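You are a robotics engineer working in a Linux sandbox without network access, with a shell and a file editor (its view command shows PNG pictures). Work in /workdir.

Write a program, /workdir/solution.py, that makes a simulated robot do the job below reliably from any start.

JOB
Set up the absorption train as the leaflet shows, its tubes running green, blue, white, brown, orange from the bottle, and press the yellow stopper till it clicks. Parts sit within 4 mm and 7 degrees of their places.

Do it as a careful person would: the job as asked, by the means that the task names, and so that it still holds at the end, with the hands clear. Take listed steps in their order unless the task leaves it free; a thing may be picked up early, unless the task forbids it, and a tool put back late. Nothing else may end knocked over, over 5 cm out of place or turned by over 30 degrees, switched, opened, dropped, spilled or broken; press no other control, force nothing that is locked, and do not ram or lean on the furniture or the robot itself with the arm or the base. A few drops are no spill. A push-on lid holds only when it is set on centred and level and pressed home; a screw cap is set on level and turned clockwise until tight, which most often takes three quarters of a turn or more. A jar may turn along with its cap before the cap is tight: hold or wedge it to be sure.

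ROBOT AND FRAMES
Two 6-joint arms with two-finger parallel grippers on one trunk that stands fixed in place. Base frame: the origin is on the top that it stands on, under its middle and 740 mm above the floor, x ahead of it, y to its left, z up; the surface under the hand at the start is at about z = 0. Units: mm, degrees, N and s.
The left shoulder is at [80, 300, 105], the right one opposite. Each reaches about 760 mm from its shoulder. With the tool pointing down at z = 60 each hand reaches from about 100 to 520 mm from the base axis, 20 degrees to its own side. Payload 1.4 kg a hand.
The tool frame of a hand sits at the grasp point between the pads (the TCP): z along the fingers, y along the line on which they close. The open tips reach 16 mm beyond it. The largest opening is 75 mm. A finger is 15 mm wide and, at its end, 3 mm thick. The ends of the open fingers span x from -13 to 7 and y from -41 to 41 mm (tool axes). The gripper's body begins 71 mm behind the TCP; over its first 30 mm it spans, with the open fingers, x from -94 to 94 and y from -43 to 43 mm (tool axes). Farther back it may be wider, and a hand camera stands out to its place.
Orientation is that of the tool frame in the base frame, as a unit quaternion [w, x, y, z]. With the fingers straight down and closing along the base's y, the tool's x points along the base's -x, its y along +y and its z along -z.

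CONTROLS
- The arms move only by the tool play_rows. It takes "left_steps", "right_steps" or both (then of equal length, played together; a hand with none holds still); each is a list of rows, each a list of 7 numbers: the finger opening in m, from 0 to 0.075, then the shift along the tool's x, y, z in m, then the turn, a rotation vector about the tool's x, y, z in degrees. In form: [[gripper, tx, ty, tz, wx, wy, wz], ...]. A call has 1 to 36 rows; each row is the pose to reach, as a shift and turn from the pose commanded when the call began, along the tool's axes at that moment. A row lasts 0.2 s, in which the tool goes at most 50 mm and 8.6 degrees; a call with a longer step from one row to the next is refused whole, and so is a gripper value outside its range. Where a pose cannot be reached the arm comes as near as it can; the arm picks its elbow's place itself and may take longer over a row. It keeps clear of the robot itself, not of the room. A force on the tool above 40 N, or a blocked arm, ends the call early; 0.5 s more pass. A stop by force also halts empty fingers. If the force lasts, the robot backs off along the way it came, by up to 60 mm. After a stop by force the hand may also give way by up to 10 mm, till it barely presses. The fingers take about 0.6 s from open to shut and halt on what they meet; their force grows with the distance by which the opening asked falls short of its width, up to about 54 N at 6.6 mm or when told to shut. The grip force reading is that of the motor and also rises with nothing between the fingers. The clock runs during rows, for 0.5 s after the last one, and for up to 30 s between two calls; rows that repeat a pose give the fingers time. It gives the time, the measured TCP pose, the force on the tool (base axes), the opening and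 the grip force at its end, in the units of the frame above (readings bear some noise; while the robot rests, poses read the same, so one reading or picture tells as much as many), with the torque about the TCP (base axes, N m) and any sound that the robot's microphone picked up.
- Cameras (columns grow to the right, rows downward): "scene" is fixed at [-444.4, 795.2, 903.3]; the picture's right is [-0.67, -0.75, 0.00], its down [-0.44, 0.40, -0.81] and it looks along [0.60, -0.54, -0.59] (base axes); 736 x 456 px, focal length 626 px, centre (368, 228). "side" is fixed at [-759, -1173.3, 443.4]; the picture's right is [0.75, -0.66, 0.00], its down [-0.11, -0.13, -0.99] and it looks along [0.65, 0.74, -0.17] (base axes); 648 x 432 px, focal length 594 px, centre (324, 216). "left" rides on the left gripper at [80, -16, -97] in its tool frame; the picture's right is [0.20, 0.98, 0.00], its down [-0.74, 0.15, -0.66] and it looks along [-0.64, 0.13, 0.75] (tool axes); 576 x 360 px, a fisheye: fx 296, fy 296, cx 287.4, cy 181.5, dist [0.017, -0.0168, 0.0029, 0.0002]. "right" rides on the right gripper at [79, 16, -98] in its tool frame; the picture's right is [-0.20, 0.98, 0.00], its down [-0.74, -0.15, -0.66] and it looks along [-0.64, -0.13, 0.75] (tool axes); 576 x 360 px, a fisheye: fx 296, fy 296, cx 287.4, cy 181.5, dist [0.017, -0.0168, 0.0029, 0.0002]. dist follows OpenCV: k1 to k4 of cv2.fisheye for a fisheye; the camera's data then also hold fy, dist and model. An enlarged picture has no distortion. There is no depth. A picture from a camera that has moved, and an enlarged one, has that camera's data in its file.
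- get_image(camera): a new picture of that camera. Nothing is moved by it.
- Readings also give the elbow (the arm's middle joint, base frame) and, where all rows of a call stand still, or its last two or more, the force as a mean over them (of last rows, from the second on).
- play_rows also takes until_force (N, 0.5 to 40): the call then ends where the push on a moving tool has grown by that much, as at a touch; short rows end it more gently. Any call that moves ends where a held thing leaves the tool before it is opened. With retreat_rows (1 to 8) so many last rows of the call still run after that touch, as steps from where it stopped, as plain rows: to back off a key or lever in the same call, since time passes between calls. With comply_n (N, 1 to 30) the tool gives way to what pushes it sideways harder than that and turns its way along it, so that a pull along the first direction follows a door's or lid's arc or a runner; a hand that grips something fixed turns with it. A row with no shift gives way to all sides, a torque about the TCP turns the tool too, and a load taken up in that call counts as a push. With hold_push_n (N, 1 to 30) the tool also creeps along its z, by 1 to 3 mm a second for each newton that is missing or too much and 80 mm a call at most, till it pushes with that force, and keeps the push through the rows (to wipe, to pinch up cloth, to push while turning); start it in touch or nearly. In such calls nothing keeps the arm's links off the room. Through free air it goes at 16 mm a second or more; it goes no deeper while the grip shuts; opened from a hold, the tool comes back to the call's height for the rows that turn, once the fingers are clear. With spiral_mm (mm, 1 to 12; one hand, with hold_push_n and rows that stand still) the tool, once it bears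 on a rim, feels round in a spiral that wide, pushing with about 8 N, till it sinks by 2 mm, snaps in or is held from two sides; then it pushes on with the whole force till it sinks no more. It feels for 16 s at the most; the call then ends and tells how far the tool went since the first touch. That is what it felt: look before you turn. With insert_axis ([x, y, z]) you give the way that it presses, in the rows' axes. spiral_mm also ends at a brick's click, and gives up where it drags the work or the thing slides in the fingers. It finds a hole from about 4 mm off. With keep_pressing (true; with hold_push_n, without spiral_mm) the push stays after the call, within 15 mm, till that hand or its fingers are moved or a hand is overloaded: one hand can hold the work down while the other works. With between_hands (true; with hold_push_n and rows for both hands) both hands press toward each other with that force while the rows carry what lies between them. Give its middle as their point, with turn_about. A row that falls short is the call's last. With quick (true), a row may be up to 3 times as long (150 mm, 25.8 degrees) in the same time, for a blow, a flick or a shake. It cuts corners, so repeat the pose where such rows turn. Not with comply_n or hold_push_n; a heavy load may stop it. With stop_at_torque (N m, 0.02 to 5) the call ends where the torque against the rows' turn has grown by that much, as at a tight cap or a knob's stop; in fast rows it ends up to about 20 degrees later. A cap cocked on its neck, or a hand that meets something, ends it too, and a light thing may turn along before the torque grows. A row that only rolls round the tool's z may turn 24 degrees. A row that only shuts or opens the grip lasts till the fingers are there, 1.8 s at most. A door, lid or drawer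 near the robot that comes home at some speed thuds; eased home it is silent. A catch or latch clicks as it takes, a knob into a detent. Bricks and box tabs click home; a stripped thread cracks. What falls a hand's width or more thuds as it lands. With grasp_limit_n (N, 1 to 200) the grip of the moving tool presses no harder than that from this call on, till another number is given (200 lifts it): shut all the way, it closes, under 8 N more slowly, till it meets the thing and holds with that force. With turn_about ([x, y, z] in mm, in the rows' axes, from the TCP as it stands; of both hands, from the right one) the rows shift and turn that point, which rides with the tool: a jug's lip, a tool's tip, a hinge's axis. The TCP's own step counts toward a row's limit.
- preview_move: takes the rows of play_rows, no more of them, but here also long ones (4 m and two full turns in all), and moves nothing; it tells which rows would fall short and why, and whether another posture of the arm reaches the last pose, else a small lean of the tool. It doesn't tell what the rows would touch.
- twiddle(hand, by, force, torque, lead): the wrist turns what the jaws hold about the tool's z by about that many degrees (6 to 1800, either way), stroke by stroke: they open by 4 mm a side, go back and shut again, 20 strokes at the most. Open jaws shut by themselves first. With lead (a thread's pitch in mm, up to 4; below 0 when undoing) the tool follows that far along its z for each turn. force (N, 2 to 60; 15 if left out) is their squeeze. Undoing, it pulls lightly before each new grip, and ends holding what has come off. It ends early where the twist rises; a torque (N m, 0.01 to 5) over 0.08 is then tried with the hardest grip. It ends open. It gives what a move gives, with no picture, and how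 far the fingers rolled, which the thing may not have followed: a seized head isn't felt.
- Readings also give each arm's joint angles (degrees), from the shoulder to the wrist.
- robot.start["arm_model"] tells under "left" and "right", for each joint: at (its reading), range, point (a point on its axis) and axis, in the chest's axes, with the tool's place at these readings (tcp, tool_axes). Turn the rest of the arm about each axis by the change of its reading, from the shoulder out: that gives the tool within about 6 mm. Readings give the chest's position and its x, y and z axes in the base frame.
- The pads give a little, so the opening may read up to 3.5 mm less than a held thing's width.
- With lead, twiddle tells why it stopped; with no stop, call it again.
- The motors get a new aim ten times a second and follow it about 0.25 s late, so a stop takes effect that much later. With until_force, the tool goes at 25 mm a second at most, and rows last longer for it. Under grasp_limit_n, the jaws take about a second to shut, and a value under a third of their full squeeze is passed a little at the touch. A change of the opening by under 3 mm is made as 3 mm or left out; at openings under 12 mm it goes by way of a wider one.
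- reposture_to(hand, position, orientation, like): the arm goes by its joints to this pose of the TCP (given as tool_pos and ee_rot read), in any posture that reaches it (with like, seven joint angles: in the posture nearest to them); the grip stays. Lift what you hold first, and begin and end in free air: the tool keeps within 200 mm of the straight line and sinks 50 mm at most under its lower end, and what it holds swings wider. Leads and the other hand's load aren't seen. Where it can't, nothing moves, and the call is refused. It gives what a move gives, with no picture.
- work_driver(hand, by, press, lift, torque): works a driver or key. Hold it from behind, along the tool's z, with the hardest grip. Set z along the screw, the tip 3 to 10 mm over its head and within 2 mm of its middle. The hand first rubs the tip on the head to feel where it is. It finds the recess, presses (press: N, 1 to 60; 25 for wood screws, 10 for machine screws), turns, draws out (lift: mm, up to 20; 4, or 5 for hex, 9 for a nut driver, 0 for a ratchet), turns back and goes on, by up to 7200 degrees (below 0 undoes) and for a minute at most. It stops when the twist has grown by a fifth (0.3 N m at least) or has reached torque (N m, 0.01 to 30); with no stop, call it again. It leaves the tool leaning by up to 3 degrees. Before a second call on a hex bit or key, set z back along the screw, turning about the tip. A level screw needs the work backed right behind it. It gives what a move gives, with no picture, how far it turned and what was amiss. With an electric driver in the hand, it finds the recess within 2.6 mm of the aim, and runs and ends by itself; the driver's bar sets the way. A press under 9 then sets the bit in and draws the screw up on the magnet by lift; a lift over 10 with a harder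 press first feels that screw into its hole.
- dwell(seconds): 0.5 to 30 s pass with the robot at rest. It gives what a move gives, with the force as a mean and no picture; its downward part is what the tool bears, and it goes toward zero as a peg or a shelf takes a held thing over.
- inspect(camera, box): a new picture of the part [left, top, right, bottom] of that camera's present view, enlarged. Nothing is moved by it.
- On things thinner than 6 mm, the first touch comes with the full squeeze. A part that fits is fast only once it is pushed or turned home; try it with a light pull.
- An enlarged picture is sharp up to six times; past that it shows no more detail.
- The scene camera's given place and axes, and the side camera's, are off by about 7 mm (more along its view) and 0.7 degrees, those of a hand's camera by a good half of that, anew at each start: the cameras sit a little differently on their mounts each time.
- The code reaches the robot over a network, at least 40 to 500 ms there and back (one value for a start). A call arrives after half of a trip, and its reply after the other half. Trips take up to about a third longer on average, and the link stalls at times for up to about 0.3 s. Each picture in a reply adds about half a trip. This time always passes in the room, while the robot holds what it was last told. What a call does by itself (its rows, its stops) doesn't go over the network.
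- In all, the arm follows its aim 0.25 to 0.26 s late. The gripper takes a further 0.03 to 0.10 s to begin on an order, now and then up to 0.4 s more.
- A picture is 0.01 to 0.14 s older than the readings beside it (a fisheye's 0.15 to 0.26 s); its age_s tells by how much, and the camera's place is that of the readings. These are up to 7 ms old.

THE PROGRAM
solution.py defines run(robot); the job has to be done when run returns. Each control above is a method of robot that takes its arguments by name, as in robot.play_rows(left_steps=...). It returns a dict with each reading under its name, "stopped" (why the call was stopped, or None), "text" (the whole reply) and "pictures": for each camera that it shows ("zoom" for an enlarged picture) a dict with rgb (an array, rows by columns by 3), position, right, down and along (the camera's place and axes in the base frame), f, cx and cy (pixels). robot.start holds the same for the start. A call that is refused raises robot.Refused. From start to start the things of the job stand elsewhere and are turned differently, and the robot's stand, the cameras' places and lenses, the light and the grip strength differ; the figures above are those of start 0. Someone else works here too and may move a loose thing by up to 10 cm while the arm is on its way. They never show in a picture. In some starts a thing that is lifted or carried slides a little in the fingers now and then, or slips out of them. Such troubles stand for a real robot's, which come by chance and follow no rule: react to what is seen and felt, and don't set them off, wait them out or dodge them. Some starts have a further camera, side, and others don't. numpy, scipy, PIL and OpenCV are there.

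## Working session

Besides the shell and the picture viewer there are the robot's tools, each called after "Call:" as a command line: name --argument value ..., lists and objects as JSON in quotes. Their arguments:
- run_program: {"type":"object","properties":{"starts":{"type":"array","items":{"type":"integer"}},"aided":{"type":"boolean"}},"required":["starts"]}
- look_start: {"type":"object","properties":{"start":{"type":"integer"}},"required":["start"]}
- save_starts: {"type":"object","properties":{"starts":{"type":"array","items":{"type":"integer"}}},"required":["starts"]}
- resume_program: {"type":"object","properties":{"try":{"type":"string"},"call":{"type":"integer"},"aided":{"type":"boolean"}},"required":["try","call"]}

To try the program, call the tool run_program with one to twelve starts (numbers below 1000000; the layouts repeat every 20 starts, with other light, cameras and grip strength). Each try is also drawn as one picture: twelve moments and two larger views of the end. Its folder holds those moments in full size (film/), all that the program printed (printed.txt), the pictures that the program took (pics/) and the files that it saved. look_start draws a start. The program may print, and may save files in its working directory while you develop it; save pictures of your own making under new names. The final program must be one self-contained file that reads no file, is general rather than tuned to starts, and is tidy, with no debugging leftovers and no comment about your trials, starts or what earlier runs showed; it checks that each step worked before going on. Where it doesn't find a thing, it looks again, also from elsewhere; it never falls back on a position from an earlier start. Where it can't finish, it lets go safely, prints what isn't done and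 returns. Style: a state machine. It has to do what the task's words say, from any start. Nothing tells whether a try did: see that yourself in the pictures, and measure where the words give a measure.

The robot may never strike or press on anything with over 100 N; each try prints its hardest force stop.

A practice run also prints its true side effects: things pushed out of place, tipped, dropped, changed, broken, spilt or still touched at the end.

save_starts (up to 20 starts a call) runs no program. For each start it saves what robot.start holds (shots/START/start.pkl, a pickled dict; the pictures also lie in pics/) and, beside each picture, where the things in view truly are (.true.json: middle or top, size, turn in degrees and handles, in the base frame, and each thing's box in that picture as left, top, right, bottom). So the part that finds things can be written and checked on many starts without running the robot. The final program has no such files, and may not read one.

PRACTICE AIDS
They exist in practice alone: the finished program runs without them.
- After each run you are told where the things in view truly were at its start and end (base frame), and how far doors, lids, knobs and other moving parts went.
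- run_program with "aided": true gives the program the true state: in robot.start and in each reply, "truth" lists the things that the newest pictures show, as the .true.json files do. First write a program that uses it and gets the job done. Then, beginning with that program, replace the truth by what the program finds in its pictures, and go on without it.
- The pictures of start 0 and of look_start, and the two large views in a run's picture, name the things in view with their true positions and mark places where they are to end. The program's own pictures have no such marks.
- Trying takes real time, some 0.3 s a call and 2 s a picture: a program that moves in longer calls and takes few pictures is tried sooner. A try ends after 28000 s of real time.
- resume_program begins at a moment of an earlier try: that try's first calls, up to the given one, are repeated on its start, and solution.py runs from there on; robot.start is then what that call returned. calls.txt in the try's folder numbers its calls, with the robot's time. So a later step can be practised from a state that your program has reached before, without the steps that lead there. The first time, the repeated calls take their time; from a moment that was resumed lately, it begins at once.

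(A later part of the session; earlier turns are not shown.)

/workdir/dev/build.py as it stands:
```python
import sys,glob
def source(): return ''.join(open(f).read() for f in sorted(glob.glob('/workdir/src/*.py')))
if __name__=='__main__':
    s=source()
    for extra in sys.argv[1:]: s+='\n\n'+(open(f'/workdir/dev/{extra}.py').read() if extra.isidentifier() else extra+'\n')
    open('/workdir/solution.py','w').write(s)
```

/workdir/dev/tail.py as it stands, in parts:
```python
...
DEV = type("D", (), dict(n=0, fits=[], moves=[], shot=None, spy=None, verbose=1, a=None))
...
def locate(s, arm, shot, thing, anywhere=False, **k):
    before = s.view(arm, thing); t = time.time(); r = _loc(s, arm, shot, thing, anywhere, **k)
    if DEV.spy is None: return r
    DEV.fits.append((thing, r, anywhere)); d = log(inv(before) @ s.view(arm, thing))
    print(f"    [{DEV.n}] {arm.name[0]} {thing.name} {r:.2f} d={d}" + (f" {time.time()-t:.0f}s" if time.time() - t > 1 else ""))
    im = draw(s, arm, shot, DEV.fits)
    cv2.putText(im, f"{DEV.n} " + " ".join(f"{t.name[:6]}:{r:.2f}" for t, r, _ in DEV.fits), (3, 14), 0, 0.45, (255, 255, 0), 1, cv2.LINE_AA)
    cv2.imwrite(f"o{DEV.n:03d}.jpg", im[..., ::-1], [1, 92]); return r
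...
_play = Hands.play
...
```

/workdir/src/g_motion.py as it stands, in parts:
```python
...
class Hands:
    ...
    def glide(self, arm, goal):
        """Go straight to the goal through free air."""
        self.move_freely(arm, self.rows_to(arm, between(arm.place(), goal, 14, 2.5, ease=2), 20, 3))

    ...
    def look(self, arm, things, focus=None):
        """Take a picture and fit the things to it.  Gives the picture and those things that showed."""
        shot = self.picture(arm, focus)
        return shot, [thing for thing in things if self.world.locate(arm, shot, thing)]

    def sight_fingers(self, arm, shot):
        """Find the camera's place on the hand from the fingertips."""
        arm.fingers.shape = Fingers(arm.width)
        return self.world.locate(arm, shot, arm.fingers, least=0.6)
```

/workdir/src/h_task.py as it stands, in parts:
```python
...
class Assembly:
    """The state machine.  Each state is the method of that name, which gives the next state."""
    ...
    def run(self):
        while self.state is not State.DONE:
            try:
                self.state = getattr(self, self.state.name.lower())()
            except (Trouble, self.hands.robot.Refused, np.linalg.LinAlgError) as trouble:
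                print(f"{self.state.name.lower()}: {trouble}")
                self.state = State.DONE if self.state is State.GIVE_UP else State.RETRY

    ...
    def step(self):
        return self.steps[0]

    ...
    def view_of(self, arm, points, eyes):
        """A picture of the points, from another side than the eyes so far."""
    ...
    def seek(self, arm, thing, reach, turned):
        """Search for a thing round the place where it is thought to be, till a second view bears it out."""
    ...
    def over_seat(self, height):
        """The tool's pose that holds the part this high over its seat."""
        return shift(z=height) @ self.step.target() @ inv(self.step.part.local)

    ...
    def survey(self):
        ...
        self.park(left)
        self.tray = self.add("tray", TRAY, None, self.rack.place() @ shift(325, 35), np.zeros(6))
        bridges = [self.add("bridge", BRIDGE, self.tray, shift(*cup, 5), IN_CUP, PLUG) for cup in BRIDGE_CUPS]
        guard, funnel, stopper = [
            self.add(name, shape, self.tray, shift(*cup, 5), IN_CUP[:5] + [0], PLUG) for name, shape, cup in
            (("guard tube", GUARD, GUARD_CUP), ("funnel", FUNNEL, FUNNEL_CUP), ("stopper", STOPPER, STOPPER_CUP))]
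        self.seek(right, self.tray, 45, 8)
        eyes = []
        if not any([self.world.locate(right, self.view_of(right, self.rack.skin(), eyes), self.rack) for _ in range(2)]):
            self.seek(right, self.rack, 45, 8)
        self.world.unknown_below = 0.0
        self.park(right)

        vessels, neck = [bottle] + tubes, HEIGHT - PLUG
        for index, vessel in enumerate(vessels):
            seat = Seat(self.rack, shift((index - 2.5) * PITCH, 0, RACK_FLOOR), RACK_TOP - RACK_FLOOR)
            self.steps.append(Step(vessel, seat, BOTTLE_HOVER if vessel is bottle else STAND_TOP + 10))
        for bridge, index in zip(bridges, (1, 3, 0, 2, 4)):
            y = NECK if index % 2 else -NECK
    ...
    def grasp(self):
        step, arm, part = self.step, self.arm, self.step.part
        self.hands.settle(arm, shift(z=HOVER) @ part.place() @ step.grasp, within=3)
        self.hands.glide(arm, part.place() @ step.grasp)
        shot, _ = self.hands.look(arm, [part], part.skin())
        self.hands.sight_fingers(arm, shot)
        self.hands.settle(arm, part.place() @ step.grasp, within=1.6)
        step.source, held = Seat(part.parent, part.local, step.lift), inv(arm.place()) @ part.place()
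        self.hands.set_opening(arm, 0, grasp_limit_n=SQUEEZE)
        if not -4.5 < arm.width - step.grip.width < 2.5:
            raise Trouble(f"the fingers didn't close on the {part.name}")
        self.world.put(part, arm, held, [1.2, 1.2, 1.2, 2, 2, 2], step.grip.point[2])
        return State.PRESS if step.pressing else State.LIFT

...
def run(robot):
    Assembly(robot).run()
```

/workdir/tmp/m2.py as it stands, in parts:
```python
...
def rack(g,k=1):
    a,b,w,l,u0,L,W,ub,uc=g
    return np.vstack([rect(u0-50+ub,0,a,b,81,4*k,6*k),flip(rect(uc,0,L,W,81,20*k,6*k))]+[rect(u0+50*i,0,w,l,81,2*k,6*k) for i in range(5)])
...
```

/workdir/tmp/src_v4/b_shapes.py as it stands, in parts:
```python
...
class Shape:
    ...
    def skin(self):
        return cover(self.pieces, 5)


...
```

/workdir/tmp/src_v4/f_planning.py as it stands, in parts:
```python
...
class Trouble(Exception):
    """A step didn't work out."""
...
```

```bash
cd /workdir && cat src/f_planning.py src/g_motion.py; cat dev/tail.py dev/exp.py
```

```text
# ----------------------------------------------------------------- planning

HOVER = 30.0            # height over a grasp from which the hand comes down, and to which it withdraws
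BOTTLE_HOVER = 50.0     # the same for the bottle, whose necks stand between the fingers
HARDEST_PRESS = 32
ENTRY = 15.0            # height over a seat's mouth to which a part is carried


class Trouble(Exception):
    """A step didn't work out."""


class Space:
    """The free space over the bench."""

    AMPLE = 22.0

    def __init__(self, world, ignored=None):
        standing = [thing for thing in world.things if thing is not ignored and thing.parent not in world.arms]
        self.tree = cKDTree(np.vstack([TRUNK_SKIN] + [thing.skin() for thing in standing]))
        self.floor = world.unknown_below

    def clearance(self, tools, points):
        """For each tool pose, how far the points that ride with the tool keep from everything."""
        placed = apply(tools, points)
        distance = self.tree.query(placed, distance_upper_bound=self.AMPLE)[0]
        return np.minimum(np.minimum(distance, placed[..., 2] - self.floor).min(-1), self.AMPLE)


def scattered(arm, start, goal, count):
    """Poses above and around the joints' way, some of them leaning outward, which lets the arm reach higher."""
    first, last = arm.chain.solve(np.array([start, goal]))[0]
    places = arm.chain.forward(first + RANDOM.uniform(-0.3, 1.3, (count, 1)).clip(0, 1) * (last - first))[0]
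    scatter = RANDOM.choice((0, 0.4, 1, 1), (count, 1))
    shifts = np.c_[RANDOM.uniform((-130, -80), (130, 80), (count, 2)) * scatter, 150 * RANDOM.random(count) ** 1.5]
    leans = unit(np.cross(places[:, :3, 3] - arm.chain.foot, UP)) * RANDOM.uniform(-10, 25, (count, 1)).clip(0)
    steps = np.c_[shifts, leans] * np.linspace(0.45, 1.15, count)[:, None]
    return [displaced(place, step) for place, step in zip(places, steps)]


def find_way(arm, goal, space, points, margin):
    """The corners of a clear way that the arm can go, or None.  Two trees of ways grow till they meet."""
    ends = np.array([arm.place(), goal])
    tight, cramped = np.minimum(space.clearance(ends, points), 8), np.maximum(arm.readings_for(ends)[1], -1)

    def free(poses):
        distances = norm(poses[:, None, :3, 3] - ends[:, :3, 3], axis=2)
        need = np.minimum((tight + 0.2 * distances).min(1), margin) - 2.5
        good = arm.readings_for(poses)[1] > np.minimum((cramped + 0.03 * distances).min(1), 2) - 1
        good[good] = space.clearance(poses[good], points) > need[good]
        return good

    def linked(a, b):
        path = between(a, b, 11, 5)
        return norm(difference(a, b)[3:]) < 150 and free(path[::4]).all() and free(path).all()

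    def nearest(tree, place):
        return min(tree, key=lambda branch: norm(branch[-1][:3, 3] - place[:3, 3]))

    if linked(*ends):
        return [goal]
    trees = [[ends[0]]], [[goal]]
    aims = np.array(scattered(arm, *ends, 700))
    for aim in aims[free(aims)]:
        branches = [nearest(tree, aim) for tree in trees]
        links = [linked(branch[-1], aim) for branch in branches]
        if all(links):
            way, corners = [ends[0]], branches[0][1:] + [aim] + branches[1][::-1]
            while corners:
                farthest = next((k for k in range(len(corners) - 1, 0, -1) if linked(way[-1], corners[k])), 0)
                way, corners = way + [corners[farthest]], corners[farthest + 1:]
            return way[1:]
        for tree, branch, link in zip(trees, branches, links):
            tree += [branch + [aim]] * int(link)
    return None


def viewpoints(arm, points, space, earlier):
    """Tool poses that show the points beyond the fingertips, unlike the earlier eyes did.  The best come first."""
    spot, hull = points.mean(0), arm.hull(WIDE_OPEN)
    low, high = (arm.chain.limits + (8, -8)).T

    def costs(tools):
        eyes = tools @ arm.eye()
        pixels = arm.fisheye.pixels(apply(inv(eyes), points))
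        shown = arm.fisheye.inside(pixels, 8) & (pixels[..., 1] < 0.56 * arm.fisheye.size[1])
        sides = eyes[:, :3, 3] - spot
        total = 25 * (1 - shown.mean(1)) + 0.015 * norm(pixels.mean(1) - arm.fisheye.middle * (1, 0.6), axis=1)
        total += 0.025 * np.abs(norm(sides, axis=1) - 220) + 0.15 * np.abs(angle(sides, UP) - 45)
        total += 0.025 * norm(log(inv(arm.place()) @ tools)[:, 3:], axis=1)
        total += np.maximum(0, angle(tools[:, :3, 2], -UP) - 55) + np.maximum(0, space.floor + 50 - tools[:, 2, 3])
        total += np.maximum(0, 170 - norm(tools[:, :2, 3] - arm.chain.foot[:2], axis=1))
        return total + sum(0.25 * np.maximum(0, 40 - angle(sides, eye - spot)) for eye in earlier[-3:])

    angles = RANDOM.uniform(low, high, (8000, 6))
    angles = angles[np.argsort(costs(arm.chain.forward(angles)[0]))[:60]]
    for stride in (15, 10, 7, 5):
        tried = (angles[:, None] + stride * RANDOM.normal(size=(60, 30, 6)) * (np.arange(30) > 0)[:, None])
        tried = tried.clip(low, high)
        angles = tried[np.arange(60), costs(arm.chain.forward(np.vstack(tried))[0]).reshape(60, 30).argmin(1)]
    tools = arm.chain.forward(angles)[0]
    tools = tools[np.argsort(costs(tools))]
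    return tools[(arm.readings_for(tools)[1] > 2) & (space.clearance(tools, hull) > 15)]


class Grip:
    """A way to hold a part: the point held, its width, the spot on the pads, and the hand's directions."""

    def __init__(self, point, width, pad, azimuths, tilts, cost=0.0):
        self.point, self.width, self.opening = np.array(point, float), width, min(width + 16, WIDE_OPEN)
        options = list(itertools.product(azimuths, tilts))
        self.tools = np.array([shift(*point) @ pointing(*option) @ shift(*-np.array(pad)) for option in options])
        self.costs = np.array([cost + 0.1 * tilt for _, tilt in options])


AROUND = np.arange(0, 360, 7.5)
SOCKET_GRIPS = [Grip((0, side * NECK, HEIGHT - 7), 21, (0, 0, 4), AROUND[:24] + half, range(25, 56, 5), 3 * far)
                for side in (-1, 1) for half in (0, 180) for far in [(side > 0) == (half == 0)]]
GRIPS = {
    TUBE: SOCKET_GRIPS,
    BOTTLE: SOCKET_GRIPS + [Grip((0, 0, 86), 40, (0, 0, 0), (90, 270), np.arange(0, 41, 2.5), -12),
                            Grip((0, 0, 86), 62, (0, 0, 0), (0, 180), np.arange(0, 41, 2.5), -6)],
    BRIDGE: [Grip((0, 0, 44), 13, (-3, 0, 2), (0, 180), np.arange(35, 61, 1.25))],
    GUARD: [Grip((0, 0, 62), 18, (0, 0, 4), AROUND, range(30, 71, 5))],
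    FUNNEL: [Grip((0, 0, 70), 34, (0, 0, 2), AROUND, range(30, 66, 5))],
    STOPPER: [Grip((0, 0, 27), 16, (1, 0, 11), AROUND, np.arange(30, 66, 2.5))],
}


def raised(place, heights):
    return np.array([shift(z=height) @ place for height in heights])


def hidden_share(arm, world, tool, points):
    """The share of the points (base frame) that the arm's camera can't see from this tool pose."""
    back = inv(tool @ arm.eye())
    screens = [(back @ thing.place(), [piece for piece in thing.shape.pieces if piece.hides]) for thing in world.things]
    points = apply(back, points)
    return 1 - (world.unhidden(points, screens) & arm.fisheye.inside(arm.fisheye.pixels(points))).mean()


class Grasp:
    """An arm, a grip, the tool's pose in the part's frame, and the part's turn on its seat."""

    def __init__(self, arm, grip, tool, flip, cost):
        self.arm, self.grip, self.tool, self.flip, self.cost = arm, grip, tool, flip, cost


def give(arm, reads):
    """How far the command must run ahead of the tool for the hardest press; endless if the joints don't allow it."""
    angles = arm.chain.bearing(arm.chain.solve(reads)[0], HARDEST_PRESS)
    distance = norm((arm.chain.forward(angles)[0] - reads)[:, :3, 3], axis=1)
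    return np.where(arm.chain.room(angles) > 0, distance, np.inf)


def choose_grasp(world, part, lift, seat, usual, pressing=False, whim=0):
    """The best grasp that is in reach and clear at both ends and keeps the seat in view, or None.

    Chance adds up to whim to each grasp's cost, so that a step that has failed is tried another way.
    """
    space, options = Space(world, part), []
    for arm, grip, half_turns in itertools.product(world.arms, GRIPS[part.shape], (0, 1)[:1 + (part.shape is BRIDGE)]):
        flip = turn(z=180 * half_turns)
        stations = raised(part.place(), (0, HOVER, lift))
        if not pressing:
            stations = np.vstack([stations, raised(seat.place() @ flip, (0, HOVER, seat.depth + ENTRY))])
        tools = stations @ grip.tools[:, None]
        outward = (tools[:, :, :2, 2] * unit(tools[:, :, :2, 3] - arm.chain.foot[:2])).sum(-1)
        near = np.flatnonzero(outward.min(1) > -0.3)
        if len(near):
            reads, rooms = arm.readings_for(tools[near].reshape(-1, 4, 4))
            rooms = rooms.reshape(len(near), -1).min(1)
            costs = grip.costs[near] + np.interp(rooms, (0, 3, 9), (9, 3, 0)) + 4 * half_turns + 2 * (arm is not usual)
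            costs += RANDOM.uniform(0, whim, len(costs))
            if pressing:
                costs += 0.1 * give(arm, reads[::len(stations)])
            options += [(Grasp(arm, grip, grip.tools[i], flip, cost), tools[i])
                        for i, room, cost in zip(near, rooms, costs) if room > 0 and cost < np.inf]
    best = None
    for grasp, tools in sorted(options, key=lambda option: option[0].cost):
        if best and grasp.cost > best.cost:
            break
        clearance = space.clearance(tools, grasp.arm.hull(grasp.grip.opening)).min()
        if clearance > 2:
            grasp.cost += np.interp(clearance, (2, 4, 11), (14, 5.6, 0))
            grasp.cost += 0 if pressing else 10 * hidden_share(grasp.arm, world, tools[-1], seat.rims())
            best = grasp if best is None or grasp.cost < best.cost else best
    return best


# --------------------------------------------------------- moving and looking

class Hands:
    """Moves the arms to true poses and takes pictures into the world model."""

    def __init__(self, robot):
        self.robot = robot
        self.left, self.right = Arm(robot.start, "left"), Arm(robot.start, "right")
        self.world = World([self.left, self.right])
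        self.heard = ""

    def play(self, arm, commands, **options):
        """Command the poses row by row.  Gives whether the arm got through them."""
        for first in range(0, len(commands), 36):
            part = np.array(commands[first:first + 36])
            steps = log(inv(arm.command) @ part) / (1000, 1000, 1000, 1, 1, 1)
            rows = np.c_[np.full(len(part), arm.opening / 1000), steps].tolist()
            reply = self.robot.play_rows(**{arm.name + "_steps": rows}, **options)
            arm.take(reply)
            self.world.arm_moved(arm)
            self.heard = reply.get("heard", "")
            if reply["stopped"] or any("out of reach" in key for key in reply):
                arm.command = arm.read
                return False
            arm.command = part[-1]
        return True

    def set_opening(self, arm, opening, **options):
        arm.opening = opening
        self.play(arm, [arm.command] * 3, **options)

    def rest(self, arm):
        """Wait till the arm has stopped swinging."""
        for _ in range(4):
            before = arm.read
            self.play(arm, [arm.command])
            if norm(difference(before, arm.read)[:3]) < 1:
                return

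    def move_freely(self, arm, commands):
        """Play a move that should meet nothing, and give way if it does.  Gives whether the arm got through."""
        if not self.play(arm, commands):
            return False
        if norm((difference(arm.read, arm.command) - arm.lead)[:3]) > 24:
            self.play(arm, between(arm.command, displaced(arm.read, arm.lead), 20, 5))
            raise Trouble(f"the {arm.name} arm was held back")
        arm.learn_lead()
        return True

    @staticmethod
    def rows_to(arm, goals, stride, swing, ease=0):
        """The poses to command for the tool to go straight from goal to goal."""
        commands = [arm.command]
        for read in arm.readings_for(np.array(goals))[0]:
            commands += list(between(commands[-1], displaced(read, arm.lead), stride, swing, ease))
        return commands[1:]

    def travel(self, arm, goal):
        """Go to the goal by a clear way."""
        points = [arm.hull(max(arm.width, arm.opening))]
        points += [apply(thing.local, thing.shape.skin) for thing in self.world.things if thing.parent is arm]
        ways = (find_way(arm, goal, Space(self.world), np.vstack(points)[::2], margin) for margin in (22, 16, 11))
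        way = next(filter(None, ways), None)
        if way is None:
            raise Trouble(f"no clear way for the {arm.name} arm")
        commands = self.rows_to(arm, way, 32, 7, ease=2)
        if not self.move_freely(arm, commands + commands[-1:]) and norm(difference(arm.place(), goal)[:3]) > 10:
            raise Trouble(f"the {arm.name} arm was stopped on its way")

    def guide(self, arm, goals, stride=8):
        """Command the tool straight from goal to goal.  What it meets holds it back, as on a spring."""
        return self.play(arm, self.rows_to(arm, goals, stride, 3))

    def glide(self, arm, goal):
        """Go straight to the goal through free air."""
        self.move_freely(arm, self.rows_to(arm, between(arm.place(), goal, 14, 2.5, ease=2), 20, 3))

    def settle(self, arm, goal, tip=np.eye(4), within=1.0, rounds=5):
        """Work the joints' friction out, till the point tip on the tool is where the goal puts it."""
        for _ in range(rounds):
            miss = difference(arm.place() @ tip, goal @ tip)
            if norm(miss[:3]) < within and norm(miss[3:]) < within:
                return
            self.glide(arm, goal)

    def press(self, arm):
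        """Bear straight down, harder and harder, till something snaps home.  Gives whether it did."""
        start, trim = arm.read, np.zeros(6)
        angles = arm.chain.solve(start[None])[0]
        for force in range(6, HARDEST_PRESS + 1, 2):
            command = arm.chain.forward(arm.chain.bearing(angles, force) + trim)[0][0]
            through = self.play(arm, list(between(arm.command, command, 10, 3)) + [command])
            snapped = "snap" in self.heard or "click" in self.heard
            if snapped or not through:
                break
            upright = displaced(start, np.r_[0, 0, arm.read[2, 3] - start[2, 3], 0, 0, 0])
            solved = arm.chain.solve(np.array([upright, arm.read]))[0]
            trim += 0.6 * (solved[0] - solved[1])
        self.play(arm, between(arm.command, shift(z=-5) @ start, 10, 3))
        return snapped

    def picture(self, arm, focus=None):
        """A picture of the hand's camera, enlarged round the points focus (base frame) if they allow it."""
        self.rest(arm)
        if focus is not None:
            pixels = arm.fisheye.pixels(apply(inv(arm.place() @ arm.eye()), focus)).clip(0, arm.fisheye.size)
            side = int(np.clip(np.ptp(pixels, axis=0).max() + 40, 150, arm.fisheye.size[1] - 2))
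            corner = ((pixels.min(0) + pixels.max(0) - side) / 2).clip(1, arm.fisheye.size - side - 1).astype(int)
            box = [*corner.tolist(), *(corner + side).tolist()]
            return Shot(self.robot.inspect(camera=arm.name, box=box)["pictures"]["zoom"])
        return Shot(self.robot.get_image(camera=arm.name)["pictures"][arm.name])

    def look(self, arm, things, focus=None):
        """Take a picture and fit the things to it.  Gives the picture and those things that showed."""
        shot = self.picture(arm, focus)
        return shot, [thing for thing in things if self.world.locate(arm, shot, thing)]

    def sight_fingers(self, arm, shot):
        """Find the camera's place on the hand from the fingertips."""
        arm.fingers.shape = Fingers(arm.width)
        return self.world.locate(arm, shot, arm.fingers, least=0.6)


# ---- development hooks
import pickle, time, os, io, traceback
np.set_printoptions(precision=1, suppress=True, linewidth=200)
SHARED = {n: v for n, v in list(globals().items()) if isinstance(v, Shape)}
SHARED.update({f"grip{n}{i}": g for n, s in list(SHARED.items()) for i, g in enumerate(GRIPS.get(s, []))})
class _P(pickle.Pickler):
    def persistent_id(s, o):
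        if isinstance(o, Spy): return "robot"
        if isinstance(o, (Shape, Grip)):
            for n, v in SHARED.items():
                if v is o: return n
        if isinstance(o, State): return "state:" + o.name
        if isinstance(o, type) and globals().get(o.__name__) is o: return "class:" + o.__name__
    def reducer_override(s, o):
        if isinstance(o, Shot): return (Shot, (o.picture,))
        return NotImplemented
class _U(pickle.Unpickler):
    robot = None
    def persistent_load(s, n):
        if n == "robot": return s.robot
        if n.startswith("state:"): return State[n[6:]]
        if n.startswith("class:"): return globals()[n[6:]]
        return SHARED[n]
def dump(o, name):
    with open(name, "wb") as f: _P(f).dump(o)
def undump(name, robot=None):
    u = _U(open(name, "rb")); u.robot = robot; return u.load()
class Spy:
    def __init__(s, robot): s.robot, s.start, s.Refused, s.calls, s.truth, s.time = robot, robot.start, robot.Refused, 0, {}, 0
    def __getattr__(s, n):
        f = getattr(s.robot, n)
        def call(**k):
            s.calls += 1
            r = f(**k); s.last = r; s.time = r.get("time", s.time)
            if r.get("truth"): s.truth = r["truth"]
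            return r
        return call
DEV = type("D", (), dict(n=0, fits=[], moves=[], shot=None, spy=None, verbose=1, a=None))
_shot = Shot.__init__
def shot_init(s, p): _shot(s, p); s.picture = p
Shot.__init__ = shot_init
def draw(world, arm, shot, fits):
    im = shot.rgb.copy()
    for t, share, anywhere in fits:
        v = world.view(arm, t); E = world.edges(shot, t, v, world.screens(arm, t) if t in world.things else [], anywhere)
        if len(E) == 0: continue
        u, n = shot.project(v, E); d, c = shot.edges_near(u, n, E[:, 6:], 2)
        for p, ok in zip(u, (c * np.exp(-d * d)).max(1)):
            cv2.circle(im, (int(p[0] * 16), int(p[1] * 16)), 10, (0, 255, 255) if ok > 0.4 else (255, 0, 255) if share else (255, 0, 0), -1, cv2.LINE_AA, 4)
    return np.ascontiguousarray(im[::-1, ::-1])
_pic = Hands.picture
def picture(s, arm, focus=None):
    shot = _pic(s, arm, focus); DEV.n = DEV.spy.calls; DEV.fits = []
    dump((DEV.a, arm, shot), f"look{DEV.n:03d}.pkl"); return shot
Hands.picture = picture
_loc = World.locate
def locate(s, arm, shot, thing, anywhere=False, **k):
    before = s.view(arm, thing); t = time.time(); r = _loc(s, arm, shot, thing, anywhere, **k)
    if DEV.spy is None: return r
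    DEV.fits.append((thing, r, anywhere)); d = log(inv(before) @ s.view(arm, thing))
    print(f"    [{DEV.n}] {arm.name[0]} {thing.name} {r:.2f} d={d}" + (f" {time.time()-t:.0f}s" if time.time() - t > 1 else ""))
    im = draw(s, arm, shot, DEV.fits)
    cv2.putText(im, f"{DEV.n} " + " ".join(f"{t.name[:6]}:{r:.2f}" for t, r, _ in DEV.fits), (3, 14), 0, 0.45, (255, 255, 0), 1, cv2.LINE_AA)
    cv2.imwrite(f"o{DEV.n:03d}.jpg", im[..., ::-1], [1, 92]); return r
World.locate = locate
_play = Hands.play
def play(s, arm, commands, **k):
    goal = commands[-1]; start = arm.read; r = _play(s, arm, commands, **k); last = DEV.spy.last
    DEV.moves.append((DEV.spy.calls, arm.name, goal, arm.read, arm.force, r))
    extra = {a: b for a, b in last.items() if not any(w in a for w in ("left", "right", "chest", "pictures", "text", "time", "truth", "so far")) and b}
    if extra: builtins.print(f"[{DEV.spy.calls}]", DEV.a.state.name, str(extra)[:150])
    if DEV.verbose or not r or extra:
        print(f"  ({DEV.spy.calls}) {arm.name[0]} n={len(commands)} at {arm.place()[:3, 3]} lag {difference(goal, arm.read)} F {arm.force} w {arm.width} g {last[arm.name + '_gripper_force']}", k or "", "" if r else "SHORT " + str([a for a in last if "reach" in a]), extra or "")
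    return r
Hands.play = play
def wrap(name):
    f = getattr(Assembly, name)
    def g(s):
        if DEV.spy is None: return f(s)
        dump((s, DEV.spy.calls), f"state{DEV.spy.calls:03d}.pkl")
        print(f"== {name} {s.step.part.name if s.steps else ''} call {DEV.spy.calls} t={DEV.spy.time}")
        if STOP_AT and s.steps and STOP_AT(s, name): return State.DONE
        r = f(s)
        if name == "approach" and s.step.grip is not None:
            z = (s.step.part.place() @ s.step.grasp)[:3, 2]; print(f"   grasp az {heading(z):.0f} tilt {angle(z, np.array([0, 0, -1])):.0f} point {s.step.grip.point}")
        return r
    setattr(Assembly, name, g)
for st in State:
    if st is not State.DONE: wrap(st.name.lower())
RESUME, STOP_AT, AFTER = None, None, None
import builtins
def print(*a, file=None, **k):
    if DEV.spy is None: return builtins.print(*a, **k)
    with open("log.txt", "a") as f: builtins.print(*a, file=f)
    line = " ".join(map(str, a))
    if LOUD or line[:1].isalpha() and "placed" not in line: builtins.print(f"[{DEV.spy.calls}]", line[:200])
LOUD = False
def trace(*a): print(' ', *[round(float(x), 1) if isinstance(x, float) else x for x in a])
def run(robot):
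    DEV.spy = spy = Spy(robot)
    try:
        if RESUME:
            a, spy.calls = undump(RESUME, spy)
        else:
            a = Assembly(spy)
        DEV.a = a
        if "experiment" in globals(): experiment(a)
        else: a.run()
        if AFTER: AFTER(a)
    except Exception: builtins.print(traceback.format_exc()[-700:])
    pickle.dump(DEV.moves, open("moves.pkl", "wb"))
    print("real", time.process_time())
def _after(name, f):
    g0 = getattr(Assembly, name)
    def g(s, *a, **k):
        r = g0(s, *a, **k)
        if DEV.spy is not None: f(s, r)
        return r
    setattr(Assembly, name, g)
for _n in ("tip_in", "peck_in", "lower_in", "insert"): _after(_n, lambda s, r, n=_n: trace(n, r, s.height()))
_after("check", lambda s, r: trace(f"{s.step.part.name} placed", difference(s.step.target(), s.step.part.place()).round(1)))
def experiment(a):
    step,arm,H=a.step,a.arm,a.hands
    H.glide(arm,shift(z=UPBY)@arm.place())
    H.set_opening(arm,step.grip.width+8); builtins.print('dropped',H.heard); H.set_opening(arm,0)
    a.state=State.LIFT; step.lift-=UPBY; lift=step.lift+UPBY
    try: a.lift()
    except Trouble as t: builtins.print(t)
    step.lift=lift; a.state=State.RETRY; DEV.first=step.part; a.run()
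STOP_AT=lambda s,name: name=='approach' and s.step.part is not DEV.first
```

```bash
cd /workdir && ls runs | tail -15 && grep -n "^==" runs/037_start30/log.txt | sed -n 50,66p; grep -n "\.force\|CUP_TOP\|STAND_TOP\|RACK_LEDGE\|ROUND\b" src/*.py | cut -c1-140; awk 'length>120 {print FILENAME": "FNR": "length}' src/*.py; python3 -m pyflakes --version 2>&1 | head -1
```

```text
036_start23
036_start28
037_start24
037_start25
037_start26
037_start27
037_start28
037_start29
037_start30
037_start31
037_start36
037_start39
038_start28
039_start30
040_start30
360:== approach green-blue bridge call 225 t=356.3
367:== grasp green-blue bridge call 229 t=365.9
377:== lift green-blue bridge call 237 t=376.4
382:== carry green-blue bridge call 241 t=379.9
389:== insert green-blue bridge call 245 t=392.7
408:== release green-blue bridge call 255 t=404.6
412:== check green-blue bridge call 258 t=409.6
419:== next green-blue bridge call 260 t=410.6
420:== approach white-brown bridge call 260 t=410.6
426:== grasp white-brown bridge call 263 t=419.1
432:== lift white-brown bridge call 267 t=424.6
437:== carry white-brown bridge call 271 t=429.3
444:== insert white-brown bridge call 274 t=435.9
464:== release white-brown bridge call 285 t=449.0
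468:== check white-brown bridge call 288 t=453.9
475:== next white-brown bridge call 290 t=454.8
476:== approach bottle-green bridge call 290 t=454.8
src/b_shapes.py:9:ROUND = 32
src/b_shapes.py:15:RACK_LEDGE = 34.0       # height of the lower guide plate over the floor of the rack
src/b_shapes.py:16:TRAY_FLOOR, STAND_TOP, CUP_TOP = 4.0, 53.5, 17.0
src/b_shapes.py:23:    around = np.arange(ROUND) * 2 * np.pi / ROUND
src/b_shapes.py:24:    return np.c_[x + radius * np.cos(around), y + radius * np.sin(around), np.full(ROUND, z)]
src/b_shapes.py:68:    marks = np.repeat([i + 1 if i in seams else 0 for i in range(len(profile))], ROUND)
src/b_shapes.py:178:    holes = [(rectangle(18.3, 56.5, STAND_TOP, slot[0, 3]), ANY) for slot in STAND_SLOTS]
src/b_shapes.py:179:    return Shape([block(225, 80, TRAY_FLOOR, STAND_TOP),
src/b_shapes.py:181:                 holes + [(rectangle(225.4, 80.4, STAND_TOP), ANY)])
src/b_shapes.py:187:    cups = [lathe([(TRAY_FLOOR, 11), (CUP_TOP, 11)], DARK, x, y, seams=[1]) for x, y in spots]
src/d_arm.py:99:        self.force = np.array(reply[self.name + "_ft_force"])
src/f_planning.py:116:AROUND = np.arange(0, 360, 7.5)
src/f_planning.py:117:SOCKET_GRIPS = [Grip((0, side * NECK, HEIGHT - 7), 21, (0, 0, 4), AROUND[:24] + half, range(25, 56, 5), 3 * far)
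src/f_planning.py:124:    GUARD: [Grip((0, 0, 62), 18, (0, 0, 4), AROUND, range(30, 71, 5))],
src/f_planning.py:125:    FUNNEL: [Grip((0, 0, 70), 34, (0, 0, 2), AROUND, range(30, 66, 5))],
src/f_planning.py:126:    STOPPER: [Grip((0, 0, 27), 16, (1, 0, 11), AROUND, np.arange(30, 66, 2.5))],
src/h_task.py:232:        mouth = UP * (self.step.seat.depth - RACK_LEDGE)
src/h_task.py:235:            self.hands.guide(self.arm, [self.tipped(mouth, RACK_LEDGE + rise, 0, leans) for rise in (5, -9)], 4)
src/h_task.py:236:            if self.height() < RACK_LEDGE - 3:
src/h_task.py:277:            self.steps.append(Step(vessel, seat, BOTTLE_HOVER if vessel is bottle else STAND_TOP + 10))
src/h_task.py: 269: 121
python3.13: No module named pyflakes
```

```bash
cd /workdir && cp -r src tmp/src_v5 && python3 - <<'E'
import re
p='src/h_task.py'; s=open(p).read()
s=s.replace('''        if not any([self.world.locate(right, self.view_of(right, self.rack.skin(), eyes), self.rack) for _ in range(2)]):
            self.seek(right, self.rack, 45, 8)
''','''        shares = [self.world.locate(right, self.view_of(right, self.rack.skin(), eyes), self.rack) for _ in range(2)]
        if not any(shares):
            self.seek(right, self.rack, 45, 8)
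''')
s=s.replace('''        shot, _ = self.hands.look(arm, [part], part.skin())
        self.hands.sight_fingers(arm, shot)
''','''        shot, seen = self.hands.look(arm, [part], part.skin())
        if not seen:
            raise Trouble(f"the {part.name} isn't between the fingers")
        self.hands.sight_fingers(arm, shot)
''')
open(p,'w').write(s)
p='src/d_arm.py'; s=open(p).read()
s=s.replace('''        self.force = np.array(reply[self.name + "_ft_force"])\n''','')
open(p,'w').write(s)
p='dev/tail.py'; s=open(p).read()
s=s.replace('goal = commands[-1]; start = arm.read; r = _play(s, arm, commands, **k); last = DEV.spy.last','goal = commands[-1]; start = arm.read; r = _play(s, arm, commands, **k); last = DEV.spy.last; arm.force = np.array(last[arm.name + "_ft_force"])')
open(p,'w').write(s)
E
python3 dev/build.py tail exp "RESUME='/workdir/runs/037_start30/state237.pkl'; UPBY=25" && grep -n "" runs/037_start30/calls.txt | sed -n 235,240p | cut -c1-160
```

```text
235:235 373.6 s play_rows
236:236 374.9 s play_rows
237:237 376.4 s play_rows
238:238 378.1 s play_rows
239:239 379.0 s play_rows
240:240 379.9 s play_rows
```

Call:
resume_program --try "037_start30" --call 237

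```text
start 30: the program ran to its end; ended at 436 s after 41 calls; force stops 0; side effects: none; picture: runs/041_start30/film.png
truly, at the start (base frame, mm): absorption rack middle [313.0, 59.0, 41.0], turned -86.0 degrees; two-necked bottle middle [284.0, 371.0, 64.0], turned -87.0 degrees; green absorption tube middle [408.0, 331.0, 63.0], turned -87.0 degrees; blue absorption tube middle [401.0, 468.0, 63.0], turned -87.0 degrees; white absorption tube middle [410.0, 285.0, 63.0], turned -87.0 degrees; brown absorption tube middle [403.0, 422.0, 63.0], turned -87.0 degrees; orange absorption tube middle [406.0, 376.0, 63.0], turned -87.0 degrees; glass bridge middle [270.0, -202.0, 30.0], turned -90.0 degrees; glass bridge middle [270.0, -318.0, 30.0], turned -90.0 degrees; glass bridge middle [330.0, -202.0, 30.0], turned -90.0 degrees; glass bridge middle [330.0, -318.0, 30.0], turned -90.0 degrees; glass bridge middle [390.0, -202.0, 30.0], turned -90.0 degrees; guard tube middle [450.0, -310.0, 49.0], turned -90.0 degrees; dropping funnel middle [450.0, -210.0, 57.0], turned -90.0 degrees; funnel stopper middle [390.0, -318.0, 21.0], turned 90.0 degrees; bridge tray middle [355.0, -260.0, 9.0], turned -90.0 degrees
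truly, at the end (base frame, mm): absorption rack middle [313.0, 59.0, 41.0], turned -86.0 degrees; two-necked bottle middle [304.0, 184.0, 77.0], turned -86.0 degrees; green absorption tube middle [307.0, 134.0, 76.0], turned -86.0 degrees; blue absorption tube middle [311.0, 84.0, 76.0], turned -86.0 degrees; white absorption tube middle [315.0, 34.0, 76.0], turned -86.0 degrees; brown absorption tube middle [319.0, -16.0, 76.0], turned -86.0 degrees; orange absorption tube middle [323.0, -66.0, 76.0], turned -86.0 degrees; glass bridge middle [270.0, -202.0, 30.0], turned -90.0 degrees; glass bridge middle [327.0, 111.0, 151.0], turned 94.0 degrees; glass bridge middle [330.0, -202.0, 30.0], turned -90.0 degrees; glass bridge middle [330.0, -318.0, 30.0], turned -90.0 degrees; glass bridge middle [390.0, -202.0, 30.0], turned -90.0 degrees; guard tube middle [450.0, -310.0, 49.0], turned -90.0 degrees; dropping funnel middle [450.0, -210.0, 57.0], turned -90.0 degrees; funnel stopper middle [390.0, -318.0, 21.0], turned 90.0 degrees; absorption tube tray middle [354.0, 374.0, 27.0], turned -87.0 degrees
dropped 
the green-blue bridge isn't in the hand
[278] real 7.485546306
```

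```bash
cd /workdir && cut -c1-170 runs/041_start30/log.txt | head -60
```

```text
  (238) r n=4 at [ 265.2 -310.7   70.7] lag [-1.  -0.5 -2.5 -0.2  0.2  0.1] F [-0.2  1.5 -0.9] w 11.1 g 52.7   
  (239) r n=3 at [ 266.2 -310.    72.8] lag [-0.   0.2 -0.4 -0.2  0.1  0.1] F [1.1 0.1 0. ] w 21.1 g 0.0   
  (240) r n=3 at [ 265.9 -309.9   72.9] lag [-0.3  0.3 -0.3 -0.2  0.1  0.2] F [-0.1  0.4  0.7] w 0.0 g 39.8   
== lift green-blue bridge call 240 t=380.9
  (241) r n=3 at [ 266.1 -310.3   77.5] lag [-1.1 -0.8 -1.8 -0.3  0.5 -0. ] F [ 0.   1.5 -2.3] w 0.0 g 40.3   
== retry green-blue bridge call 241 t=382.2
  (242) r n=3 at [ 266.5 -308.9   77.5] lag [-0.7  0.6 -1.8 -0.3  0.2  0.2] F [-0.6 -0.8 -0.3] w 28.9 g 0.1   
  (243) r n=5 at [ 266.1 -309.7  111.7] lag [-0.4 -0.7 -1.7 -0.1  0.4 -0.1] F [-0.7  0.5 -2.2] w 28.9 g 0.1   
== search green-blue bridge call 243 t=385.4
  (244) r n=10 at [ 320.3 -137.3  163.4] lag [-1.4 -3.2 -0.  -0.4  0.2 -0.4] F [-1.1 -0.4 -1. ] w 28.9 g 0.0   
  (245) r n=1 at [ 320.4 -137.2  163.4] lag [-1.3 -3.1 -0.  -0.4  0.2 -0.4] F [-2.  -0.4  0. ] w 28.9 g 0.0   
    [246] r fingers 0.63 d=[ 0.  0. -0.  0.  0.  0.]
    [246] r tray 0.77 d=[ 0.2 -1.2 -0.4 -0.6  0.2 -0.2]
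== approach green-blue bridge call 246 t=389.6
  (247) r n=10 at [ 266.5 -307.7   80.8] lag [-0.5  0.2  0.7 -0.1  0.5  0.4] F [-0.1  0.6  1.3] w 28.9 g 0.1   
  (248) r n=1 at [ 266.5 -307.7   80.8] lag [-0.5  0.2  0.7 -0.1  0.5  0.4] F [-0.1 -0.2  0.4] w 28.9 g 0.0   
    [249] r tray 0.75 d=[ 0.4 -0.7  1.1 -0.3 -0.2 -0.2]
    [249] r green-blue bridge 0.85 d=[ 1.4  0.7 -2.3  0.6 -0.5  1.4]
   grasp az -89 tilt 39 point [ 0.  0. 44.]
== grasp green-blue bridge call 249 t=393.8
  (250) r n=3 at [ 265.3 -310.4   76.9] lag [-1.1 -0.3 -0.2  0.1  0.3 -0.4] F [0.3 0.  0.1] w 28.9 g 0.1   
  (251) r n=5 at [ 266.8 -310.6   48.6] lag [ 0.1 -0.3  0.9  0.3 -0.2 -0.4] F [0.6 0.  0.9] w 28.9 g 0.1   
  (252) r n=1 at [ 266.7 -310.6   48.7] lag [ 0.  -0.3  1.   0.3 -0.2 -0.4] F [-0.7 -1.2  0.3] w 28.9 g 0.0   
    [253] r green-blue bridge 0.89 d=[-0.7 -0.1  0.2 -0.2  0.   0. ]
    [253] r fingers 0.88 d=[ 0.   0.  -0.1  0.   0.   0. ]
  (254) r n=3 at [ 266.7 -310.6   47. ] lag [ 0.8 -0.4  0.2  0.2 -0.2 -0.3] F [-0.2 -0.3  1.5] w 28.9 g 0.1   
  (255) r n=3 at [ 266.2 -310.7   47.4] lag [ 0.3 -0.5  0.6  0.2  0.1 -0.1] F [1.9 0.2 0.3] w 11.1 g 52.7 {'grasp_limit_n': 50}  
== lift green-blue bridge call 255 t=401.6
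  (256) r n=5 at [ 265.7 -310.5   76. ] lag [ 0.  -0.3 -1.3  0.1  0.1 -0. ] F [-2.6 -1.1 -1.3] w 11.1 g 53.3   
  (257) r n=1 at [ 266.2 -310.5   76.4] lag [ 0.4 -0.3 -0.9  0.2 -0.  -0.1] F [-0.1  0.  -0.4] w 11.1 g 52.6   
    [258] r green-blue bridge 0.79 d=[ 0.1 -0.1 -0.  -1.4 -0.3 -0.1]
== carry green-blue bridge call 258 t=404.3
  (259) r n=36 at [319.8 107.8 202. ] lag [-0.2 -2.6 -0.5 -0.2  0.1 -0.4] F [-0.7 -1.1 -1.1] w 11.1 g 53.1   
  (260) r n=1 at [319.8 107.8 202.1] lag [-0.2 -2.6 -0.4 -0.2  0.1 -0.4] F [-1.  -1.9 -0.7] w 11.1 g 52.7   
    [261] r rack 0.81 d=[-0.7 -3.6  0.5 -0.6  0.2  0.1]
    [261] r green tube 0.70 d=[-0.4 -0.2 -0.5 -0.4  0.1 -0.1]
    [261] r blue tube 0.68 d=[-0.4  0.1 -0.4 -0.2  0.1  0. ]
    [261] r green-blue bridge 0.75 d=[-0.  -0.1  0.  -0.2  0.   0. ]
== insert green-blue bridge call 261 t=415.7
  (262) r n=3 at [320.3 110.5 193.3] lag [-0.5 -1.3  0.1 -0.3 -0.1 -0.3] F [0.3 1.2 0.2] w 11.1 g 53.0   
  (263) r n=1 at [320.3 110.4 193.4] lag [-0.5 -1.4  0.2 -0.3 -0.2 -0.3] F [-0.1  0.7 -0.7] w 11.1 g 53.5   
    [264] r rack 0.87 d=[ 0.6  1.   0.2  0.1 -0.1 -0.1]
    [264] r green tube 0.67 d=[-0.   0.  -0.1 -0.1  0.1 -0. ]
    [264] r blue tube 0.70 d=[-0.  -0.  -0.1 -0.1  0.  -0. ]
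    [264] r green-blue bridge 0.76 d=[-0. -0.  0. -0.  0. -0.]
  (265) r n=3 at [320.1 111.5 178.2] lag [-0.5 -0.6 -5.6 -1.1  0.3 -0.2] F [1.5 0.5 2.4] w 11.1 g 53.1   
  (266) r n=3 at [319.7 110.7 180.4] lag [-0.8 -0.9 -6.9 -1.1  0.4  0.1] F [-4.  -2.8 -2.9] w 11.1 g 53.0   
  (267) r n=3 at [320.3 111.8 183.6] lag [-0.4  0.2 -5.7 -0.9  0.3  0.3] F [-0.5  0.  -0.6] w 11.1 g 53.2   
  (268) r n=3 at [320.  111.6 184.6] lag [-0.5  0.7 -4.7 -0.7  0.4  0.1] F [0.6 0.7 0.2] w 11.1 g 52.8   
  (269) r n=3 at [320.3 111.4 184.5] lag [-0.2  1.  -4.1 -0.5  0.5  0.1] F [1.3 2.  0.2] w 11.1 g 52.8   
  (270) r n=4 at [319.5 110.4 171.1] lag [-0.9  0.5 -1.8  0.   0.3  0.1] F [4.5 5.6 3. ] w 11.1 g 53.5   
  lower_in True 2.6
  (271) r n=2 at [320.7 110.3 168.5] lag [-0.3  1.   3.7  0.5 -0.2  0. ] F [ 0.  -0.7  2.4] w 11.1 g 53.2   
  (272) r n=1 at [320.6 110.3 168.7] lag [-0.4  1.   3.9  0.6 -0.2  0.2] F [0.8 1.2 2.1] w 11.1 g 53.6   
    [273] r rack 0.91 d=[ 0.1 -0.4 -0.2 -0.1  0.1 -0.1]
    [273] r green tube 0.62 d=[ 0.3  0.5  0.1  0.4 -0.4  0.2]
    [273] r blue tube 0.68 d=[ 0.1 -0.1 -0.2 -0.5  0.   0.3]
    [273] r green-blue bridge 0.84 d=[-0.1  0.   0.   0.   0.1 -0. ]
  insert State.RELEASE 0.3
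== release green-blue bridge call 273 t=429.7
```

```bash
cd /workdir && cat > dev/exp.py <<'E'
def experiment(a):
    def insert():
        a.hands.glide(a.arm, a.over_seat(a.step.seat.depth + 12))
        raise Trouble("emulated failure")
    a.insert = insert
    a.run()
E
grep -n "^== \(carry\|approach\)" runs/037_start30/log.txt | head -40 | cut -c1-80; python3 dev/build.py tail exp "RESUME='/workdir/runs/037_start30/state237.pkl'"
```

```text
57:== approach bottle call 37 t=63.6
75:== carry bottle call 49 t=79.5
121:== approach green tube call 76 t=121.2
137:== carry green tube call 86 t=135.9
168:== approach blue tube call 105 t=164.1
185:== carry blue tube call 116 t=181.2
217:== approach white tube call 136 t=213.8
233:== carry white tube call 146 t=229.1
262:== approach brown tube call 163 t=254.3
279:== carry brown tube call 174 t=272.0
311:== approach orange tube call 194 t=307.2
328:== carry orange tube call 205 t=324.6
360:== approach green-blue bridge call 225 t=356.3
382:== carry green-blue bridge call 241 t=379.9
420:== approach white-brown bridge call 260 t=410.6
437:== carry white-brown bridge call 271 t=429.3
476:== approach bottle-green bridge call 290 t=454.8
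493:== carry bottle-green bridge call 301 t=470.6
531:== approach blue-white bridge call 319 t=495.5
549:== carry blue-white bridge call 331 t=514.5
589:== approach brown-orange bridge call 351 t=541.8
606:== carry brown-orange bridge call 362 t=558.8
646:== approach guard tube call 382 t=586.0
664:== carry guard tube call 394 t=605.2
700:== approach funnel call 414 t=629.9
718:== carry funnel call 426 t=648.6
752:== approach stopper call 444 t=674.9
772:== carry stopper call 458 t=698.6
811:== approach stopper call 477 t=724.9
```

Call:
resume_program --try "037_start30" --call 237

```text
start 30: the program ran to its end; ended at 376 s after 0 calls; force stops 0; side effects: at bridge1 is still touched; picture: runs/042_start30/film.png
truly, at the start (base frame, mm): absorption rack middle [313.0, 59.0, 41.0], turned -86.0 degrees; two-necked bottle middle [284.0, 371.0, 64.0], turned -87.0 degrees; green absorption tube middle [408.0, 331.0, 63.0], turned -87.0 degrees; blue absorption tube middle [401.0, 468.0, 63.0], turned -87.0 degrees; white absorption tube middle [410.0, 285.0, 63.0], turned -87.0 degrees; brown absorption tube middle [403.0, 422.0, 63.0], turned -87.0 degrees; orange absorption tube middle [406.0, 376.0, 63.0], turned -87.0 degrees; glass bridge middle [270.0, -202.0, 30.0], turned -90.0 degrees; glass bridge middle [270.0, -318.0, 30.0], turned -90.0 degrees; glass bridge middle [330.0, -202.0, 30.0], turned -90.0 degrees; glass bridge middle [330.0, -318.0, 30.0], turned -90.0 degrees; glass bridge middle [390.0, -202.0, 30.0], turned -90.0 degrees; guard tube middle [450.0, -310.0, 49.0], turned -90.0 degrees; dropping funnel middle [450.0, -210.0, 57.0], turned -90.0 degrees; funnel stopper middle [390.0, -318.0, 21.0], turned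 90.0 degrees; bridge tray middle [355.0, -260.0, 9.0], turned -90.0 degrees
truly, at the end (base frame, mm): absorption rack middle [313.0, 59.0, 41.0], turned -86.0 degrees; two-necked bottle middle [304.0, 184.0, 77.0], turned -86.0 degrees; green absorption tube middle [307.0, 133.0, 76.0], turned -86.0 degrees; blue absorption tube middle [311.0, 84.0, 76.0], turned -86.0 degrees; white absorption tube middle [315.0, 34.0, 76.0], turned -86.0 degrees; brown absorption tube middle [319.0, -16.0, 76.0], turned -86.0 degrees; orange absorption tube middle [323.0, -66.0, 76.0], turned -86.0 degrees; glass bridge middle [270.0, -202.0, 30.0], turned -90.0 degrees; glass bridge middle [270.0, -318.0, 30.0], turned -90.0 degrees; glass bridge middle [330.0, -202.0, 30.0], turned -90.0 degrees; glass bridge middle [330.0, -318.0, 30.0], turned -90.0 degrees; glass bridge middle [390.0, -202.0, 30.0], turned -90.0 degrees; guard tube middle [450.0, -310.0, 49.0], turned -90.0 degrees; dropping funnel middle [450.0, -210.0, 57.0], turned -90.0 degrees; funnel stopper middle [390.0, -318.0, 21.0], turned 90.0 degrees; bridge tray middle [355.0, -260.0, 9.0], turned -90.0 degrees
 1631, in run
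    if "experiment" in globals(): experiment(a)
                                  ~~~~~~~~~~^^^
  File "solution.py", line 1653, in experiment
    a.run()
    ~~~~~^^
  File "solution.py", line 1164, in run
    self.state = getattr(self, self.state.name.lower())()
                 ~~~~~~~~~~~~~~~~~~~~~~~~~~~~~~~~~~~~~~^^
  File "solution.py", line 1604, in g
    dump((s, DEV.spy.calls), f"state{DEV.spy.calls:03d}.pkl")
    ~~~~^^^^^^^^^^^^^^^^^^^^^^^^^^^^^^^^^^^^^^^^^^^^^^^^^^^^^
  File "solution.py", line 1549, in dump
    with open(name, "wb") as f: _P(f).dump(o)
                                ~~~~~~~~~~^^^
AttributeError: Can't get local object 'experiment.<locals>.insert'

[237] real 0.46315069
```

```bash
cd /workdir && cat > dev/exp.py <<'E'
def experiment(a):
    def insert(a):
        a.hands.glide(a.arm, a.over_seat(a.step.seat.depth + 12))
        raise Trouble("emulated failure")
    Assembly.insert = insert
    a.run()
E
python3 dev/build.py tail exp "RESUME='/workdir/runs/037_start30/state237.pkl'"
```

```text
(no output)
```

Call:
resume_program --try "037_start30" --call 237

```text
start 30: the program ran to its end; ended at 546 s after 107 calls; force stops 0; side effects: none; picture: runs/043_start30/film.png
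truly, at the start (base frame, mm): absorption rack middle [313.0, 59.0, 41.0], turned -86.0 degrees; two-necked bottle middle [284.0, 371.0, 64.0], turned -87.0 degrees; green absorption tube middle [408.0, 331.0, 63.0], turned -87.0 degrees; blue absorption tube middle [401.0, 468.0, 63.0], turned -87.0 degrees; white absorption tube middle [410.0, 285.0, 63.0], turned -87.0 degrees; brown absorption tube middle [403.0, 422.0, 63.0], turned -87.0 degrees; orange absorption tube middle [406.0, 376.0, 63.0], turned -87.0 degrees; glass bridge middle [270.0, -202.0, 30.0], turned -90.0 degrees; glass bridge middle [270.0, -318.0, 30.0], turned -90.0 degrees; glass bridge middle [330.0, -202.0, 30.0], turned -90.0 degrees; glass bridge middle [330.0, -318.0, 30.0], turned -90.0 degrees; glass bridge middle [390.0, -202.0, 30.0], turned -90.0 degrees; guard tube middle [450.0, -310.0, 49.0], turned -90.0 degrees; dropping funnel middle [450.0, -210.0, 57.0], turned -90.0 degrees; funnel stopper middle [390.0, -318.0, 21.0], turned 90.0 degrees; bridge tray middle [355.0, -260.0, 9.0], turned -90.0 degrees
truly, at the end (base frame, mm): absorption rack middle [313.0, 59.0, 41.0], turned -86.0 degrees; two-necked bottle middle [304.0, 184.0, 77.0], turned -86.0 degrees; green absorption tube middle [307.0, 133.0, 76.0], turned -86.0 degrees; blue absorption tube middle [311.0, 84.0, 76.0], turned -86.0 degrees; white absorption tube middle [315.0, 34.0, 76.0], turned -86.0 degrees; brown absorption tube middle [319.0, -16.0, 76.0], turned -86.0 degrees; orange absorption tube middle [323.0, -66.0, 76.0], turned -86.0 degrees; glass bridge middle [270.0, -202.0, 30.0], turned -90.0 degrees; glass bridge middle [270.0, -318.0, 30.0], turned -90.0 degrees; glass bridge middle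 [330.0, -202.0, 30.0], turned -90.0 degrees; glass bridge middle [330.0, -318.0, 30.0], turned -90.0 degrees; glass bridge middle [390.0, -202.0, 30.0], turned -90.0 degrees; guard tube middle [450.0, -310.0, 49.0], turned -90.0 degrees; dropping funnel middle [450.0, -210.0, 57.0], turned -90.0 degrees; funnel stopper middle [390.0, -318.0, 21.0], turned 90.0 degrees; absorption tube tray middle [354.0, 374.0, 27.0], turned -87.0 degrees
[245] insert: emulated failure
[249] insert: emulated failure
[254] insert: emulated failure
[259] insert: emulated failure
[295] insert: emulated failure
[301] insert: emulated failure
[306] insert: emulated failure
[311] insert: emulated failure
[323] put_back: the green-blue bridge doesn't go back
[331] put_back: the green-blue bridge doesn't go back
[340] put_back: the green-blue bridge doesn't go back
[340] Not done: placing the green-blue bridge, placing the white-brown bridge, placing the bottle-green bridge, placing the blue-white bridge, placing the brown-orange bridge, placing the guard tube, placin
[344] real 16.997913022
```

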